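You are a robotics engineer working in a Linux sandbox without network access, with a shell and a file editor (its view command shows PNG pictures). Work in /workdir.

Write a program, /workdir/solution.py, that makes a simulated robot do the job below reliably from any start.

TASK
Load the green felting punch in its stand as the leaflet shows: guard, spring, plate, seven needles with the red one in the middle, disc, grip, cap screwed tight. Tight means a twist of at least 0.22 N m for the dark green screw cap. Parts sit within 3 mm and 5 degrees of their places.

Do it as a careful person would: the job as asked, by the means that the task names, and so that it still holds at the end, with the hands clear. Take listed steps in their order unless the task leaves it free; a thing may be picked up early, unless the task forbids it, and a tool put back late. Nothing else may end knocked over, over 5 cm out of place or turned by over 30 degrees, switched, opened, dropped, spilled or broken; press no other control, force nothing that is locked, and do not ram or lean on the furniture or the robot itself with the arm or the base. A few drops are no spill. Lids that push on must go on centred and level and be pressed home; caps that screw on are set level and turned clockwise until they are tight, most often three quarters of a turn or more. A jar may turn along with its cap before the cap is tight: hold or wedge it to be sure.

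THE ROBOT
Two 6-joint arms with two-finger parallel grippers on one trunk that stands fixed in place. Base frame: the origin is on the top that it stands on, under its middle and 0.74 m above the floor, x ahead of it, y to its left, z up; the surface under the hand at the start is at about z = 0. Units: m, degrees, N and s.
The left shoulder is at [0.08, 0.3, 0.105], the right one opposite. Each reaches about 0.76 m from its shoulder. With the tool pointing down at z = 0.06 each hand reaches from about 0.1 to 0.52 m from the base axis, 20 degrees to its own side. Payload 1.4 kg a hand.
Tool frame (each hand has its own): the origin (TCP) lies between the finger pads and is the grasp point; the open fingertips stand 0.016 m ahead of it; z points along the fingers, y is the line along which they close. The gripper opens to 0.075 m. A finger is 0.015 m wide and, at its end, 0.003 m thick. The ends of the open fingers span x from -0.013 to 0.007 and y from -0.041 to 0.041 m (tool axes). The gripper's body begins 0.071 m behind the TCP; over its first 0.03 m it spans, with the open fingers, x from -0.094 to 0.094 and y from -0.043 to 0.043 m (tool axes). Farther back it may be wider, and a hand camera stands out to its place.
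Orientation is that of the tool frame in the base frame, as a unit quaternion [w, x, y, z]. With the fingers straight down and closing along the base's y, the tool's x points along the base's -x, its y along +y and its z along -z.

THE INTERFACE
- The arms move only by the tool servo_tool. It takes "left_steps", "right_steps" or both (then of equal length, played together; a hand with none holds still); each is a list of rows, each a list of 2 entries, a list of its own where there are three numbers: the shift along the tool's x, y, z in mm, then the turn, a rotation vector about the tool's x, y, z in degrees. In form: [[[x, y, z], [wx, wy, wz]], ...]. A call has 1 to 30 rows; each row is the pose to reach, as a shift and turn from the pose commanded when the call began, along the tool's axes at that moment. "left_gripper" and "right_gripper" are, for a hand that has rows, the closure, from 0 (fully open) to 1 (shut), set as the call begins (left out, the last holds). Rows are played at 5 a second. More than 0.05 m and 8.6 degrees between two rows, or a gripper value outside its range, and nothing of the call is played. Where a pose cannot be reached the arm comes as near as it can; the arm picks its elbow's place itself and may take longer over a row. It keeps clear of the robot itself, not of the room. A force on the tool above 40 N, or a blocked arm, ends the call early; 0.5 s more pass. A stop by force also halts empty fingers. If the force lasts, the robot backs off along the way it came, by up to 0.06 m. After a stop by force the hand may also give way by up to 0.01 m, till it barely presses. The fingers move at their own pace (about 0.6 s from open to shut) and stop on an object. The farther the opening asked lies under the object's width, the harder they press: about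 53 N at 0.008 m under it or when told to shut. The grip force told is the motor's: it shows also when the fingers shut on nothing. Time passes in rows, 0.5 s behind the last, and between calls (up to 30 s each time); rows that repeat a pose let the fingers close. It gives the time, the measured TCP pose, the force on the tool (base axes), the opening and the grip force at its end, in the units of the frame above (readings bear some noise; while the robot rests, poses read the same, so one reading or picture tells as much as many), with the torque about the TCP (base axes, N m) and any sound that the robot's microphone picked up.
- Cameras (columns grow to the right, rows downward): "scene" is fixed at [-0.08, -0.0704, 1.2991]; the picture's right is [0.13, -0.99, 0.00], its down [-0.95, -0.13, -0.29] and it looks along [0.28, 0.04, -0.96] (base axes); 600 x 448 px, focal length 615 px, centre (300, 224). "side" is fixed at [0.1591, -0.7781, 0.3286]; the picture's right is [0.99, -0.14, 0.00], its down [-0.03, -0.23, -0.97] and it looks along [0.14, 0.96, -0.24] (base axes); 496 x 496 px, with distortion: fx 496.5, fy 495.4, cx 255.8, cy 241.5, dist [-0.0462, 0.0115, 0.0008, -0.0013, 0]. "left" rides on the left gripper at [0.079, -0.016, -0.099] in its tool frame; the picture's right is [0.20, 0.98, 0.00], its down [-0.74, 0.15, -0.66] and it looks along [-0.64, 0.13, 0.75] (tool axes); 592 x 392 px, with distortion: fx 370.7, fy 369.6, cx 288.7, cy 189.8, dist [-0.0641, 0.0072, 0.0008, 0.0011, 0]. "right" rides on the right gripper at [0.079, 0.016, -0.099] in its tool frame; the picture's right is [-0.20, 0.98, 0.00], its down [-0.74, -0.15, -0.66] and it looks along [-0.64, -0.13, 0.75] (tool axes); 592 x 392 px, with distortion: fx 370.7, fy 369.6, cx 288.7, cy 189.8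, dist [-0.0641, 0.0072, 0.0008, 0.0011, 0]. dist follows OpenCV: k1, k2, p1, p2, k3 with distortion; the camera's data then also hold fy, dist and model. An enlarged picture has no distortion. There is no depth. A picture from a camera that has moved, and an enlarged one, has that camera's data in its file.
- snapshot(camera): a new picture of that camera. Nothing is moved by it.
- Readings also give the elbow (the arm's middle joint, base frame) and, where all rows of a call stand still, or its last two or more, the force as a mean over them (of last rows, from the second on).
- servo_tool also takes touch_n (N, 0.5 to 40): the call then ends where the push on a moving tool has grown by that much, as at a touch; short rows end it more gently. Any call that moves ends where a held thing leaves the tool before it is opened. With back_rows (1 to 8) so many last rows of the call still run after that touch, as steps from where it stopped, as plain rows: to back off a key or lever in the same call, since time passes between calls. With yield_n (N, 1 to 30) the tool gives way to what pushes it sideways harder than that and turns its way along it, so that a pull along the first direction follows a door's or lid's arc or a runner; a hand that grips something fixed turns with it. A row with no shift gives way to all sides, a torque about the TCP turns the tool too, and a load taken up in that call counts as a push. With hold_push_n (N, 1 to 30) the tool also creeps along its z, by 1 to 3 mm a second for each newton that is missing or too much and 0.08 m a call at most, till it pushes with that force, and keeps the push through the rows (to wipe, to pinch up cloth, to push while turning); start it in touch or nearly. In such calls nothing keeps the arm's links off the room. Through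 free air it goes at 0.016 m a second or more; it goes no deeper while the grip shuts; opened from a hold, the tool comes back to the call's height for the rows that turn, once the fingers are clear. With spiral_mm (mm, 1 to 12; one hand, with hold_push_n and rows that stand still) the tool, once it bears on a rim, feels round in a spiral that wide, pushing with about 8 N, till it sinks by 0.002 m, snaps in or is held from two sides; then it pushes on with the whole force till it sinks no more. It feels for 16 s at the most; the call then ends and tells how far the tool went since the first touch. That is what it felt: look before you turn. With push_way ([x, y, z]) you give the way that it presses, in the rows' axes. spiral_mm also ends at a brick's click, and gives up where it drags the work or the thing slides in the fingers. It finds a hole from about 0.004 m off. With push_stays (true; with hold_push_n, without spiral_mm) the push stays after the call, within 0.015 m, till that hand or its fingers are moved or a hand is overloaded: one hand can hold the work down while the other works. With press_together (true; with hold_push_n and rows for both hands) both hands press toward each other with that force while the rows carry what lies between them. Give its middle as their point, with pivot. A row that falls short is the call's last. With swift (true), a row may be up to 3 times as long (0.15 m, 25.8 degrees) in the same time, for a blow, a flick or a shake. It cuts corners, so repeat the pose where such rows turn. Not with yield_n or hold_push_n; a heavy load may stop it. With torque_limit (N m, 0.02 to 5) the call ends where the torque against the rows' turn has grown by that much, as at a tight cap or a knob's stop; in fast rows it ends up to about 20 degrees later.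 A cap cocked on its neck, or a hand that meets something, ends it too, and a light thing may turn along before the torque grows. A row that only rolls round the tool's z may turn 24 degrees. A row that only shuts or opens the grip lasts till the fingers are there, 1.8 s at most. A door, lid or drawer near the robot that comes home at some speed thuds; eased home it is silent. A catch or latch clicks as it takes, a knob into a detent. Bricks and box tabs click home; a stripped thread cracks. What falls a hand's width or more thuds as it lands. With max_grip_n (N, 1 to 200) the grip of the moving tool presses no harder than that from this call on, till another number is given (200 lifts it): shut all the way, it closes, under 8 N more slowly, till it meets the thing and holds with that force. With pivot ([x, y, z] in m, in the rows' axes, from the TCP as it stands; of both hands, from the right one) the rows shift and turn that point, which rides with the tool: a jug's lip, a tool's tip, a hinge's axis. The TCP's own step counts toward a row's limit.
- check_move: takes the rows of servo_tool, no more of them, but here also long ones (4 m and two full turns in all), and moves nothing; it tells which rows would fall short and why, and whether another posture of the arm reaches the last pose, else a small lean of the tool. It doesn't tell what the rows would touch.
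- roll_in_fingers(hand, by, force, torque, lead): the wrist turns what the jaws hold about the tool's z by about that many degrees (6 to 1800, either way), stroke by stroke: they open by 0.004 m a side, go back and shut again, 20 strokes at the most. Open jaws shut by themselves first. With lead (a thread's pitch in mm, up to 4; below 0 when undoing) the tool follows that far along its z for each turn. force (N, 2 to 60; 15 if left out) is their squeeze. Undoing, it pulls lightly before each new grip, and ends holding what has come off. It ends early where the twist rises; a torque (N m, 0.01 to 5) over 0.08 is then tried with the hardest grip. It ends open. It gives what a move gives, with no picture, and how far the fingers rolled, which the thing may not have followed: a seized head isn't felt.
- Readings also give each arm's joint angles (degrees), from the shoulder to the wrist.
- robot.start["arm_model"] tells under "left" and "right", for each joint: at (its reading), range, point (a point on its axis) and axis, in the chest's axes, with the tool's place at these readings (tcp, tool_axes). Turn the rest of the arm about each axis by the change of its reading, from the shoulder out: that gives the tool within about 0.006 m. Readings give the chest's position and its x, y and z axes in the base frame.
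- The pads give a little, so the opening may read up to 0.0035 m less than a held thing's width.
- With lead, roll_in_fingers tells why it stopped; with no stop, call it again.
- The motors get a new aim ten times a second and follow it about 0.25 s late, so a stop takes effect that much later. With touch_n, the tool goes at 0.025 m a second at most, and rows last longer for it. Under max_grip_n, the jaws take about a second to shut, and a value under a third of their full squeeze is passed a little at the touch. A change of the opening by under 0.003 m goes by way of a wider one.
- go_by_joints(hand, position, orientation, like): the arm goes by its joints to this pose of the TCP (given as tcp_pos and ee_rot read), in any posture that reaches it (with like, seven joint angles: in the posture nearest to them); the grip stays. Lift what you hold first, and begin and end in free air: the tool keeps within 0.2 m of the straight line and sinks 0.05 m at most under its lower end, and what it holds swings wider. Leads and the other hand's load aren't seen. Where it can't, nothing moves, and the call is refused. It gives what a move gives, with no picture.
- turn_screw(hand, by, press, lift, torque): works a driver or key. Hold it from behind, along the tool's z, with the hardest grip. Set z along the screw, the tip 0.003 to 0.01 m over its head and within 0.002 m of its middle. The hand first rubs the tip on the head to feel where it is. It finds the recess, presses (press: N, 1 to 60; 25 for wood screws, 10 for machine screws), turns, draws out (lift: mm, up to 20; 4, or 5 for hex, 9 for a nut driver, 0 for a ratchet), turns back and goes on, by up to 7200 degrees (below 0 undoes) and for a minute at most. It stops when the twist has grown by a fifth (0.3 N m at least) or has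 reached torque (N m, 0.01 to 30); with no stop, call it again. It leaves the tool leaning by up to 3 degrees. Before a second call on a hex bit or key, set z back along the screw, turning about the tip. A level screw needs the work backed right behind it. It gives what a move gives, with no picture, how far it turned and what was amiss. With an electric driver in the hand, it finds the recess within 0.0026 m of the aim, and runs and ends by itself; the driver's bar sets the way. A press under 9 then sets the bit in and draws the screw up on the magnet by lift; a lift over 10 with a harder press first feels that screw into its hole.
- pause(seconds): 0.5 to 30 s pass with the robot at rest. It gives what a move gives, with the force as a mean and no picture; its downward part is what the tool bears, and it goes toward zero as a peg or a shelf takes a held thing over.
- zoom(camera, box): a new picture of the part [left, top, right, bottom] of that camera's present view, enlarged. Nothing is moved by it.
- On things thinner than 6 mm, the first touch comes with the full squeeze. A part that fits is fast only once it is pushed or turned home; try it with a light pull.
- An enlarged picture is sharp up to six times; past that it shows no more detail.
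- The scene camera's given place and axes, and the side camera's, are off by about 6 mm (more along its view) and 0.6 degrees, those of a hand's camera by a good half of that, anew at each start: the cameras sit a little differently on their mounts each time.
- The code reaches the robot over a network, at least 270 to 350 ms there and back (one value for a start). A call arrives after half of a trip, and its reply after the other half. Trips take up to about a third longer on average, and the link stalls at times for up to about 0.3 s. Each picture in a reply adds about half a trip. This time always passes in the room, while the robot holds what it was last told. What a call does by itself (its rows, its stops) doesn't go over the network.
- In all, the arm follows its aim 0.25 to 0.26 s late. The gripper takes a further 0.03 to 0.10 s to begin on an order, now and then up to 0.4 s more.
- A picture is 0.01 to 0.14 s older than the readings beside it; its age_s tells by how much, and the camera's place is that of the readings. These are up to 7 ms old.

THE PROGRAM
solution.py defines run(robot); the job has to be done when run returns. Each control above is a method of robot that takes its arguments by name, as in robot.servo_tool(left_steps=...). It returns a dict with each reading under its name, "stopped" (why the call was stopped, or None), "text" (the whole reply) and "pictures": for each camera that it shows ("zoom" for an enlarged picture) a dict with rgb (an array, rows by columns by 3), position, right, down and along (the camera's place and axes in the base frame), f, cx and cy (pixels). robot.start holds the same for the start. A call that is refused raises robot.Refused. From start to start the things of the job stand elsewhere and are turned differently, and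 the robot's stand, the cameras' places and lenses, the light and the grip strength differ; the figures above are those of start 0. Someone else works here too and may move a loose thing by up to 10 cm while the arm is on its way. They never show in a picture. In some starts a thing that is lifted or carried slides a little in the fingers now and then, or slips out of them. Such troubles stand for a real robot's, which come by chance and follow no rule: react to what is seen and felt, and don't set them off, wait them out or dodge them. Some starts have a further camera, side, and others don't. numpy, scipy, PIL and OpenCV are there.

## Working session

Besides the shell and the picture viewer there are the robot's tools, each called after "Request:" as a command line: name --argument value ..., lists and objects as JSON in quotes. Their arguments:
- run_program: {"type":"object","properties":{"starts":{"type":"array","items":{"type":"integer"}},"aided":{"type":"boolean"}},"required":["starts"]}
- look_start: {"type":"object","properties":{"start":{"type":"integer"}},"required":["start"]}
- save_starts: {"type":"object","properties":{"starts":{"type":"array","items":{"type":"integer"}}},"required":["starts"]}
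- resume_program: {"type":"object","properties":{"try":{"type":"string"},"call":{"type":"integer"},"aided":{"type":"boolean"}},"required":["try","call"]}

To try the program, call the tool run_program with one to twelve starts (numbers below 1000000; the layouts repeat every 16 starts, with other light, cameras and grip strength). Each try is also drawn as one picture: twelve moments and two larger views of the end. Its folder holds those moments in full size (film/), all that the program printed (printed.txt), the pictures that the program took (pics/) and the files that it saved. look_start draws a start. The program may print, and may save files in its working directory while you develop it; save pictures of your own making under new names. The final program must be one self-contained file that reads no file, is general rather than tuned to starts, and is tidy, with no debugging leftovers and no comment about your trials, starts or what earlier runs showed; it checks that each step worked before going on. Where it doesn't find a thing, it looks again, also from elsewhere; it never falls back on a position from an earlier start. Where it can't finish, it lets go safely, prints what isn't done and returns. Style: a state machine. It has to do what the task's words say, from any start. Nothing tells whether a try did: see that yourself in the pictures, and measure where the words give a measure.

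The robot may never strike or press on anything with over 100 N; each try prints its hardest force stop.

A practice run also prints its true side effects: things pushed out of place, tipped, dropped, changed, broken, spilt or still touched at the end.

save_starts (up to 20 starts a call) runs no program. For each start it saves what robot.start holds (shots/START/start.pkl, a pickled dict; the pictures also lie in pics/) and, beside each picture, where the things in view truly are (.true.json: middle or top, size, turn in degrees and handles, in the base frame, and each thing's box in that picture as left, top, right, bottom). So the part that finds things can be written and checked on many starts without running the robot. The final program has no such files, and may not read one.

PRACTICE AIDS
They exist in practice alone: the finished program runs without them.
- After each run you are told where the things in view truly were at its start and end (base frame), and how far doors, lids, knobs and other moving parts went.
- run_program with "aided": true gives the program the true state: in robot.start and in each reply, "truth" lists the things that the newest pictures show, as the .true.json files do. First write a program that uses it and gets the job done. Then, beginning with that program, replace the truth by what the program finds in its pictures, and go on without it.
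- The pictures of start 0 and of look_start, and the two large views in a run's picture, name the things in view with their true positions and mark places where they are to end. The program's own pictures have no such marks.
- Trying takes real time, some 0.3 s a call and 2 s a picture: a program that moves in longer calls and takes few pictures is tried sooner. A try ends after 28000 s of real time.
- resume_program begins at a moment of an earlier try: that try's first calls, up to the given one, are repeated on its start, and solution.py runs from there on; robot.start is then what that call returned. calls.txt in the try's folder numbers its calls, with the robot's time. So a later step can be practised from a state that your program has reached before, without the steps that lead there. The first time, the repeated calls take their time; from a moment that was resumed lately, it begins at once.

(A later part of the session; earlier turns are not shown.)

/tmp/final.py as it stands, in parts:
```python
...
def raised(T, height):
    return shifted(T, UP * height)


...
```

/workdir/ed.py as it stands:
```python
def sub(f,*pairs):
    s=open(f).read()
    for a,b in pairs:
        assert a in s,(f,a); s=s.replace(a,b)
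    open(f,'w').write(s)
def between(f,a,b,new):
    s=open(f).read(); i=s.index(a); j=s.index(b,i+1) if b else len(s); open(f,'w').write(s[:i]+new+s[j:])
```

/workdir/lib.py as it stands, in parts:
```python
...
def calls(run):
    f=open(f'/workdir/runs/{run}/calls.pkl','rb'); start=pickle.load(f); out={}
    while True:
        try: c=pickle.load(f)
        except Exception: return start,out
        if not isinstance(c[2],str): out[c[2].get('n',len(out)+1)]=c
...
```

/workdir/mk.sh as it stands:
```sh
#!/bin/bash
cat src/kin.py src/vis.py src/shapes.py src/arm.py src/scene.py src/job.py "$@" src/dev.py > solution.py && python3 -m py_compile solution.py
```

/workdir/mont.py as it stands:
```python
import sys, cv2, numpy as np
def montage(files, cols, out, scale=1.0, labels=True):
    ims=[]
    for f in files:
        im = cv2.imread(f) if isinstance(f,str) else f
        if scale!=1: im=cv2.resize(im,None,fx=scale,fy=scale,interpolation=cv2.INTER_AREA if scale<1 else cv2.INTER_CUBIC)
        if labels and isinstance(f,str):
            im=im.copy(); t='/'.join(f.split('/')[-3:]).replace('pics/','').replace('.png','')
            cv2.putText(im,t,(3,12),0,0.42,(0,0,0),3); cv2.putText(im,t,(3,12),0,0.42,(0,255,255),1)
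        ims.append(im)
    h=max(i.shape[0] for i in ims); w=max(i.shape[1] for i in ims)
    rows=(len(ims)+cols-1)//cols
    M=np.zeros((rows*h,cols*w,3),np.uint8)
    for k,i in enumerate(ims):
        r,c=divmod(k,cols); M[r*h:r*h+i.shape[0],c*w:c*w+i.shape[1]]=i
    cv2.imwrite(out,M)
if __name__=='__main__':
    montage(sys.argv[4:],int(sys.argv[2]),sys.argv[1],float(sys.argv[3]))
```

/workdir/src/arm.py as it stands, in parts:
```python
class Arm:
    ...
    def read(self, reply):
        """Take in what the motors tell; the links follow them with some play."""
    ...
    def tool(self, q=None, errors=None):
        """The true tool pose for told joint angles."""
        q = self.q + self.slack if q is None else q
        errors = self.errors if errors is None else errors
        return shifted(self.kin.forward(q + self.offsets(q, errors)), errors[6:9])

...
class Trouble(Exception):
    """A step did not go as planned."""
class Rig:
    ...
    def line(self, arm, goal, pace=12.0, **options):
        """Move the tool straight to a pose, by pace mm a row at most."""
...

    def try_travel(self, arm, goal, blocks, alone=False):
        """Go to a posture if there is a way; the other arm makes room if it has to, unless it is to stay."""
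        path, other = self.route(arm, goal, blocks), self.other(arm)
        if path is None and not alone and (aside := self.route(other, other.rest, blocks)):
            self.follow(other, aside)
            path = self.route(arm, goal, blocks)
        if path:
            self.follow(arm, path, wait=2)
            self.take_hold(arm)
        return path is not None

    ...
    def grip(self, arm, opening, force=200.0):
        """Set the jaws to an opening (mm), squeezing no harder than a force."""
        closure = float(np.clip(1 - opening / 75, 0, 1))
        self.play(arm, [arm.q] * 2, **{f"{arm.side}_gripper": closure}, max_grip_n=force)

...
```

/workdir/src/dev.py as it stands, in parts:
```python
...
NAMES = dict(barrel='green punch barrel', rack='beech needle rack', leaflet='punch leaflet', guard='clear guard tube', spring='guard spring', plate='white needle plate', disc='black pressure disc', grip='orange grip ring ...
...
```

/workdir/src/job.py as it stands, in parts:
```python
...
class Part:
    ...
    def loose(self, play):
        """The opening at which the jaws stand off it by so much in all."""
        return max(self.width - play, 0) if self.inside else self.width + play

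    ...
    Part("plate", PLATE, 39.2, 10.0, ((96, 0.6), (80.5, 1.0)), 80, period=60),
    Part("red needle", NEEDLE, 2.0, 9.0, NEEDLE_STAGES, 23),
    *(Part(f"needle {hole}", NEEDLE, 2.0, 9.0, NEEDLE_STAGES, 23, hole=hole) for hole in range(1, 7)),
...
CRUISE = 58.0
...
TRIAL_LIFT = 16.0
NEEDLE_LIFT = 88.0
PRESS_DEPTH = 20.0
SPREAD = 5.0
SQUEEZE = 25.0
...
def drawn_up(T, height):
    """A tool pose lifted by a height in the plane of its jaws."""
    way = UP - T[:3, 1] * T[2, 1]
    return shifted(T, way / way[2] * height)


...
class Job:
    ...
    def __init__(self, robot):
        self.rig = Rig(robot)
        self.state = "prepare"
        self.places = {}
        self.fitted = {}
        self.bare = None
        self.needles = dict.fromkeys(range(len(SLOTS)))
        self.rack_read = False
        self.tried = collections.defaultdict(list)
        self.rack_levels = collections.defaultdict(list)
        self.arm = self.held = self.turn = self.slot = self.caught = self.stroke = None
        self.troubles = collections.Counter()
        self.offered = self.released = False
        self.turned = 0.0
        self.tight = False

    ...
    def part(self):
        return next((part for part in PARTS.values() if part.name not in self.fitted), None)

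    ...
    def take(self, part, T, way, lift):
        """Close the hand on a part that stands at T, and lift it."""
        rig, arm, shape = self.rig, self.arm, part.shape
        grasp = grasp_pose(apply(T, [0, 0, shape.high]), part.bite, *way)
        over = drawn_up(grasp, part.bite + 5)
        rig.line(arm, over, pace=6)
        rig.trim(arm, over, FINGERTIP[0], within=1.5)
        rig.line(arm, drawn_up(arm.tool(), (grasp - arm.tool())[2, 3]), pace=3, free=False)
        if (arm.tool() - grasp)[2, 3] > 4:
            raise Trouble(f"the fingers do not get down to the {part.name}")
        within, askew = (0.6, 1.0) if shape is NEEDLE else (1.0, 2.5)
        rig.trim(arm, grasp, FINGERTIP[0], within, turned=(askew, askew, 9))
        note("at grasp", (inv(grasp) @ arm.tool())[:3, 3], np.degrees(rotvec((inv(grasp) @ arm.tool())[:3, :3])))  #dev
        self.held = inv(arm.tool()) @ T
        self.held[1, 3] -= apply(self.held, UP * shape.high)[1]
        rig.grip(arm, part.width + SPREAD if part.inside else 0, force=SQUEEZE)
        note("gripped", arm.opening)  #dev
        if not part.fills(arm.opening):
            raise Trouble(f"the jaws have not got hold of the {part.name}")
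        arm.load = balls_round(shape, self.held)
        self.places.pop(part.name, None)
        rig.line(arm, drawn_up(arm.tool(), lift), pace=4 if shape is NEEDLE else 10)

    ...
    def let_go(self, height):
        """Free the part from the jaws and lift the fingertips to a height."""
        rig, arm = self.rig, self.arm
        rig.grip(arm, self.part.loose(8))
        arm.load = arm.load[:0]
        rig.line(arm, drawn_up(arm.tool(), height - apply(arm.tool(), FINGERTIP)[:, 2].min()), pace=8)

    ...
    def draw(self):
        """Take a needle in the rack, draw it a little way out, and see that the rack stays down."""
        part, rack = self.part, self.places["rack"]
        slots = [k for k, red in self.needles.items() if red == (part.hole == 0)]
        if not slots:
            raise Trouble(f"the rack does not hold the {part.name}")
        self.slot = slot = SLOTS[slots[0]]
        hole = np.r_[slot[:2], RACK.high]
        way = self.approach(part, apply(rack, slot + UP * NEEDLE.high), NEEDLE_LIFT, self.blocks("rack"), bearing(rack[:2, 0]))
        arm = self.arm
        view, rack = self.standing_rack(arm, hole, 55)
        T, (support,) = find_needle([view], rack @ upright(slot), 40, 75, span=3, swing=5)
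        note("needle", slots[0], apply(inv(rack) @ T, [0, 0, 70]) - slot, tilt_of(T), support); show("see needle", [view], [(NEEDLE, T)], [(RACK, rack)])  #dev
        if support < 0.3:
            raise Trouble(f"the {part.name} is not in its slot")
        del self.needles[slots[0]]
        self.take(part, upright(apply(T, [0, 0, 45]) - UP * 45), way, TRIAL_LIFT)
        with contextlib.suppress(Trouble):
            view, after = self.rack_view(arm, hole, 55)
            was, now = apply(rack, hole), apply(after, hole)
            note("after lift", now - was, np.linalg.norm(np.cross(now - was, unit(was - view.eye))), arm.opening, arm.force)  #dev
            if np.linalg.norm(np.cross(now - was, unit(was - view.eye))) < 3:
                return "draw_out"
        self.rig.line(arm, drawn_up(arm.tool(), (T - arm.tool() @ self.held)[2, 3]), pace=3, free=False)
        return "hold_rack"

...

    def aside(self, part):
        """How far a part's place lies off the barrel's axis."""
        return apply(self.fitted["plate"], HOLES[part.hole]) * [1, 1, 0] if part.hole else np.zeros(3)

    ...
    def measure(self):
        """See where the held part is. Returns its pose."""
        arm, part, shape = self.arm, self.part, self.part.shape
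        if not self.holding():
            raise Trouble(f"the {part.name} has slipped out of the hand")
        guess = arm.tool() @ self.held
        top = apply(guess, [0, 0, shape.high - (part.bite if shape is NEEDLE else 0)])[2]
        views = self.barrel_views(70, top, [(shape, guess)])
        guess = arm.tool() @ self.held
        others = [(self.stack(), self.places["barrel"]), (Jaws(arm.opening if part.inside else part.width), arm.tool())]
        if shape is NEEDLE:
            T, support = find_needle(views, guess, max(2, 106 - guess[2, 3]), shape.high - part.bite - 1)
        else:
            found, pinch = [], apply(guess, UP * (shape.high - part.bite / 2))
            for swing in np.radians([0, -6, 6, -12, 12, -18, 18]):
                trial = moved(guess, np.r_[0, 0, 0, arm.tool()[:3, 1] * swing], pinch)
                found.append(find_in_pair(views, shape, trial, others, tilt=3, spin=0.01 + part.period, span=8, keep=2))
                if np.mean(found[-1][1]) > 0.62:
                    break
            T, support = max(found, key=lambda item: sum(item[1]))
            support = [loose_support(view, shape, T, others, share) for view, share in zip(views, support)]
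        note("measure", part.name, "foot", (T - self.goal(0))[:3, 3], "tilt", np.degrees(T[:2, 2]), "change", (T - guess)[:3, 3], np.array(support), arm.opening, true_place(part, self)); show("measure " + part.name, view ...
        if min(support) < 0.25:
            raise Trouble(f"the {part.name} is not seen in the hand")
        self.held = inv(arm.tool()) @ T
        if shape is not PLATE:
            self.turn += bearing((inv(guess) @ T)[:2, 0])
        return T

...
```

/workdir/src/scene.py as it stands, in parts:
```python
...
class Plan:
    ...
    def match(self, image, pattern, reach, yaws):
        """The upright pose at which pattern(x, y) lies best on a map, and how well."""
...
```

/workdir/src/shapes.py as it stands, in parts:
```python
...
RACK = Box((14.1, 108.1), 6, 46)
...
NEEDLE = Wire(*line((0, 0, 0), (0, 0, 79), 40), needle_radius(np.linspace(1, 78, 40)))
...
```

```bash
cd /workdir && python3 - <<'E'
from ed import *
between('src/job.py','''                return "draw_out"''','    def aside(','''                self.rig.line(arm, raised(arm.tool(), NEEDLE_LIFT - TRIAL_LIFT), pace=6)
                return "carry"
        self.rig.line(arm, drawn_up(arm.tool(), (T - arm.tool() @ self.held)[2, 3]), pace=3, free=False)
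        self.let_go(CRUISE + RACK.high)
        raise Trouble(f"the {part.name} sticks in the rack")

''')
sub('src/job.py',("PRESS_DEPTH = 20.0\n",""),("self.slot = slot = ","slot = "),("self.turn = self.slot = ","self.turn = "),("NEEDLE, 2.0, 9.0,","NEEDLE, 2.0, 14.0,"),
('''Take a needle in the rack, draw it a little way out, and see that the rack stays down.''','''Draw a needle from the rack: first a little way, to see that the rack stays down.'''),
('''        rig.grip(arm, part.width + SPREAD if part.inside else 0, force=SQUEEZE)
''','''        if shape is NEEDLE:
            rig.grip(arm, part.loose(1))    # turns its hook flat gently: a jolt would wedge it in the rack
        rig.grip(arm, part.width + SPREAD if part.inside else 0, force=SQUEEZE)
'''))
sub('src/arm.py',(", alone=False",""),(", unless it is to stay",""),(" and not alone",""))
E
./mk.sh; grep -n "slipped out\|not seen in the hand\|leaves\|thud" runs/0[0-2]*/notes.txt | cut -c1-170; ls -d runs/0[0-2]* | cut -c6-8 | uniq -c | tr '\n' ' '
```

```text
runs/014_start40/notes.txt:271:[360] SOUND heard: thud
runs/014_start43/notes.txt:53:[106] TROUBLE insert the guard is not seen in the hand
runs/015_start33/notes.txt:59:[106] TROUBLE insert the guard is not seen in the hand
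runs/015_start34/notes.txt:54:[102] TROUBLE insert the guard is not seen in the hand
runs/015_start35/notes.txt:66:[113] TROUBLE insert the guard is not seen in the hand
runs/017_start47/notes.txt:207:[285] TROUBLE insert the needle 2 is not seen in the hand
runs/018_start35/notes.txt:45:[95] SOUND heard: thud
runs/018_start39/notes.txt:61:[132] SOUND heard: thud
runs/018_start48/notes.txt:94:[209] SOUND heard: thud
runs/018_start49/notes.txt:89:[204] SOUND heard: thud
runs/018_start57/notes.txt:76:[169] SOUND heard: thud
runs/018_start57/notes.txt:91:[205] SOUND heard: thud
runs/019_start35/notes.txt:90:[194] SOUND heard: thud
runs/019_start45/notes.txt:54:[110] SOUND heard: thud
runs/019_start46/notes.txt:46:[96] SOUND heard: thud
runs/019_start48/notes.txt:63:[128] SOUND heard: thud
runs/019_start48/notes.txt:97:[197] SOUND heard: thud
runs/019_start49/notes.txt:52:[108] SOUND heard: thud
runs/024_start58/notes.txt:70:[126] SOUND heard: thud
runs/024_start58/notes.txt:71:[126] STOP ['heard: thud', 'stopped in row 9 (left hand): the held thing left the tool; the commanded pose is now the measured one']
runs/024_start62/notes.txt:44:[93] TROUBLE insert the guard is not seen in the hand
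runs/024_start64/notes.txt:415:[519] TROUBLE insert the grip is not seen in the hand
runs/025_start76/notes.txt:209:[288] TROUBLE insert the needle 2 is not seen in the hand
      1 002       1 003       2 004       1 005       4 006      10 008       4 009       2 010       2 011       2 012       6 013      12 014       4 015       1 016      12 017      12 018       8 019       1 020      12 021       4 022      10 023      12 024      12 025       1 026      12 027       1 028       1 029 
```

```bash
cd /workdir && grep -n "left the tool" runs/0[0-2]*/notes.txt | grep -v TROUBLE | cut -c1-130; python3 - <<'E'
from lib import *
import re
for d in sorted(glob.glob('runs/0[0-2]*')):
    f=d+'/notes.txt'
    if not os.path.exists(f): continue
    L=open(f).read().split('\n'); ns=[int(re.match(r'\[(\d+)',l)[1]) for l in L if 'left the tool' in l and 'TROUBLE' not in l]
    if not ns: continue
    s,C=calls(d[5:])
    for n in ns:
        st=[l for l in L if 'STATE' in l and int(re.match(r'\[(\d+)',l)[1])<n][-1]; r=C[n][2]; side='left' if 'left_steps' in C[n][1] else 'right'
        part=st.split()[3]; nm=NAMES.get(part)
        t=[t for m in sorted(C) if m>n for t in C[m][2].get('truth',[]) if t['name']==nm][:1]
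        print(d[5:],st,n,r['stopped'][:18],len(C[n][1][side+'_steps']),np.array(r[side+'_tcp_pos'])*1000,[(x['centre'],x.get('tilt')) for x in t])
E
```

```text
runs/018_start38/notes.txt:81:[179] STOP ['stopped in row 11 (left hand): the held thing left the tool; the commanded pose is now 
runs/021_start39/notes.txt:67:[356] STOP ['stopped in row 2 (left hand): the held thing left the tool; the commanded pose is now t
runs/021_start39/notes.txt:68:[366] STOP ['stopped in row 2 (left hand): the held thing left the tool; the commanded pose is now t
runs/021_start39/notes.txt:69:[370] STOP ['stopped in row 2 (left hand): the held thing left the tool; the commanded pose is now t
runs/021_start43/notes.txt:68:[345] STOP ['stopped in row 2 (left hand): the held thing left the tool; the commanded pose is now t
runs/024_start58/notes.txt:71:[126] STOP ['heard: thud', 'stopped in row 9 (left hand): the held thing left the tool; the commande
runs/025_start85/notes.txt:434:[553] STOP ['stopped in row 10 (right hand): the held thing left the tool; the commanded pose is no
018_start38 [165] STATE draw needle 5 t 235.2 179 stopped in row 11  11 [255.3 257.7 136.4] []
021_start39 [340] STATE draw needle 5 t 556.8 356 stopped in row 2 ( 2 [393.1 212.1  85. ] []
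021_start39 [340] STATE draw needle 5 t 556.8 366 stopped in row 2 ( 2 [392.8 214.2  85. ] []
021_start39 [340] STATE draw needle 5 t 556.8 370 stopped in row 2 ( 2 [393.3 212.2  84.3] []
021_start43 [311] STATE draw needle 5 t 523.5 345 stopped in row 2 ( 2 [335.2 181.9  85.9] []
024_start58 [121] STATE carry spring t 188.7 126 stopped in row 9 ( 12 [161.8 -57.  172.4] [([0.141, 0.053, 0.012], 0)]
025_start85 [551] STATE carry cap t 806.5 553 stopped in row 10  12 [257.  -89.2 207.8] [([0.095, -0.021, 0.022], 180)]
```

```bash
cd /workdir && ./mk.sh && timeout 500 python3 fake.py 3 2>&1 | tail -3; cp solution.py old/solution_039.py
```

```text
CRASH, see notes.txt
3 15 14 0  []
```

```bash
cd /workdir && cat fake.py | head -60; find . -name notes.txt -mmin -2 -o -name 'fake*' -mmin -2
```

```text
# dry run: ideal kinematic robot, blank pictures, vision stubbed
import sys,pickle,os,json,glob,time
os.makedirs('/tmp/fake'+sys.argv[1],exist_ok=True); src=open('/workdir/solution.py').read(); os.chdir('/tmp/fake'+sys.argv[1])
exec(compile(src,'/workdir/solution.py','exec'))
class Fake:
    class Refused(Exception): pass
    def __init__(s,st):
        s.start=pickle.load(open(f'/workdir/shots/{st}/start.pkl','rb'))
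        s.start['truth']=[t for k in (st%16,st%16+16) for f in glob.glob(f'/workdir/shots/{k}/pics/*.true.json') for t in json.load(open(f))['things']]
        if st%16 in(1,13): s.start['truth'].append(dict(name='green punch barrel',centre=[.265,.02,.07] if st==1 else [.215,-.03,.07],yaw=-90))
        s.A={h:Arm(h,s.start) for h in('left','right')}; s.T={h:a.kin.forward(a.q) for h,a in s.A.items()}; s.w={h:.075 for h in s.A}; s.t=0
    def reply(s):
        r=dict(stopped=None,text='',time=s.t,truth=[])
        for h,T in s.T.items():
            x,y,z,w=Rotation.from_matrix(T[:3,:3]).as_quat(); r.update({h+'_ee_rot':[w,x,y,z],h+'_tcp_pos':T[:3,3]/1000,h+'_gripper_width':s.w[h],h+'_wrist_force':[0,0,0],h+'_moment':[0,0,0]})
        return r
    def servo_tool(s,**k):
        for h in s.T:
            if h+'_steps' in k: a,b=k[h+'_steps'][-1]; s.T[h]=s.T[h]@pose(rot(np.radians(b)),a); s.t+=.9+.2*len(k[h+'_steps'])
            if h+'_gripper' in k: s.w[h]=.075*(1-k[h+'_gripper']) or s.w[h]-.012
        return s.reply()
    def go_by_joints(s,**k): s.t+=1; return s.reply()
    def check_move(s,**k): s.t+=.3; return dict(text='ok')
    def zoom(s,camera,box):
        p=dict(s.start['pictures'][camera]); s.t+=.5
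        if camera in s.T: C=s.T[camera]@s.A[camera].told_mount; p.update(position=C[:3,3]/1000,right=C[:3,0],down=C[:3,1],along=C[:3,2])
        return dict(pictures=dict(zoom=p),truth=[])
Arm.LAG=Arm.LAG*0+.06; Arm.PLAY=Arm.PLAY*0
find=lambda v,s,T,*a,**k:(T,.9)
find_in_pair=lambda v,s,T,*a,**k:(T,[.9,.9])
fit=lambda v,s,T,*a,**k:(T,[.9]*len(v))
best_match=lambda v,s,trials,*a,**k:trials[len(trials)//2]
find_needle=lambda v,T,*a,**k:(T,[.9]*len(v))
COL=itertools.cycle([0,0,1,0,0,0,0])
needle_colours=lambda *a:np.array([[200,40,40.] if next(COL) else [200,190,40]])
Part.fills=lambda s,o:True; Job.find_released_needle=lambda s,v:s.goal(23)
show=lambda *a,**k:None
def tp(n):
    t=[t for t in f.start['truth'] if t['name']==NAMES[n]]
    return upright(np.array(t[0]['centre'])*[1000,1000,0],t[0]['yaw']+90*(n in('barrel','rack','leaflet')))@upright([-97*(n=='leaflet'),0,0]) if t else None
find_leaflet=lambda v:tp('leaflet'); find_rack=lambda v:tp('rack'); find_round=lambda n,v,ok:tp(n) if ok(tp(n)[:3,3]) else None; find_standing=lambda v,s,T,sp:T
bare_spots=lambda v:TABLE[(TABLE[:,:2]%20==0).all(1),:2]
for st in sys.argv[1:]:
    DEV.update(n=0,log=None); t=time.time(); f=Fake(int(st))
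    try: run(f)
    except Trouble as e: print('TROUBLE',e)
    print(st,DEV['n'],round(f.t),round(time.time()-t),' '.join(l.split('plan')[1].strip().replace('needle ','n').replace('left ','L').replace('right ','R').replace(', ',',') for l in open('notes.txt') if 'grasp plan' in l),[l for l in open('notes.txt') if 'TROUBLE' in l][:2])
./runs/038_start44/notes.txt
./runs/038_start50/notes.txt
./runs/038_start102/notes.txt
```

```bash
cd /workdir && sed -i 's/find_round=lambda n,v,ok:tp(n) if ok(tp(n)\[:3,3\]) else None/find_round=lambda ns,v:[(n,tp(n)) for n in ns]/' fake.py && timeout 550 python3 fake.py 3 1 2>&1 | tail -4
```

```text
Not done: tightening the cap
3 791 1148 17 guard 2.13 L(-10,20,0) spring 0.15 L(-60,20,0) plate 0.6 L(-20,20,0) red n1.38 L(-30,25,0) n1 2.34 L(-40,25,0) n2 1.77 L(-40,25,0) n3 1.06 L(-30,25,0) n4 1.1 L(-30,25,0) n5 1.11 L(-20,25,0) n6 1.3 L(-20,25,0) disc 0.3 R(30,20,0) grip 1.79 L(-80,20,0) cap 0.3 L(-60,20,0) []
Not done: tightening the cap
1 772 1136 18 guard 2.19 L(-80,20,0) spring 0.04 L(-30,20,0) plate 4.01 L(90,20,0) red n0.5 L(-20,20,0) n1 0.97 L(-20,20,0) n2 0.6 L(-20,20,0) n3 0.24 L(-10,20,0) n4 0.31 L(-10,20,0) n5 0.17 L(0,20,0) n6 0.25 L(0,20,0) disc 0.02 R(40,20,0) grip 0.7 R(30,20,0) cap 0.17 L(-70,20,0) []
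```

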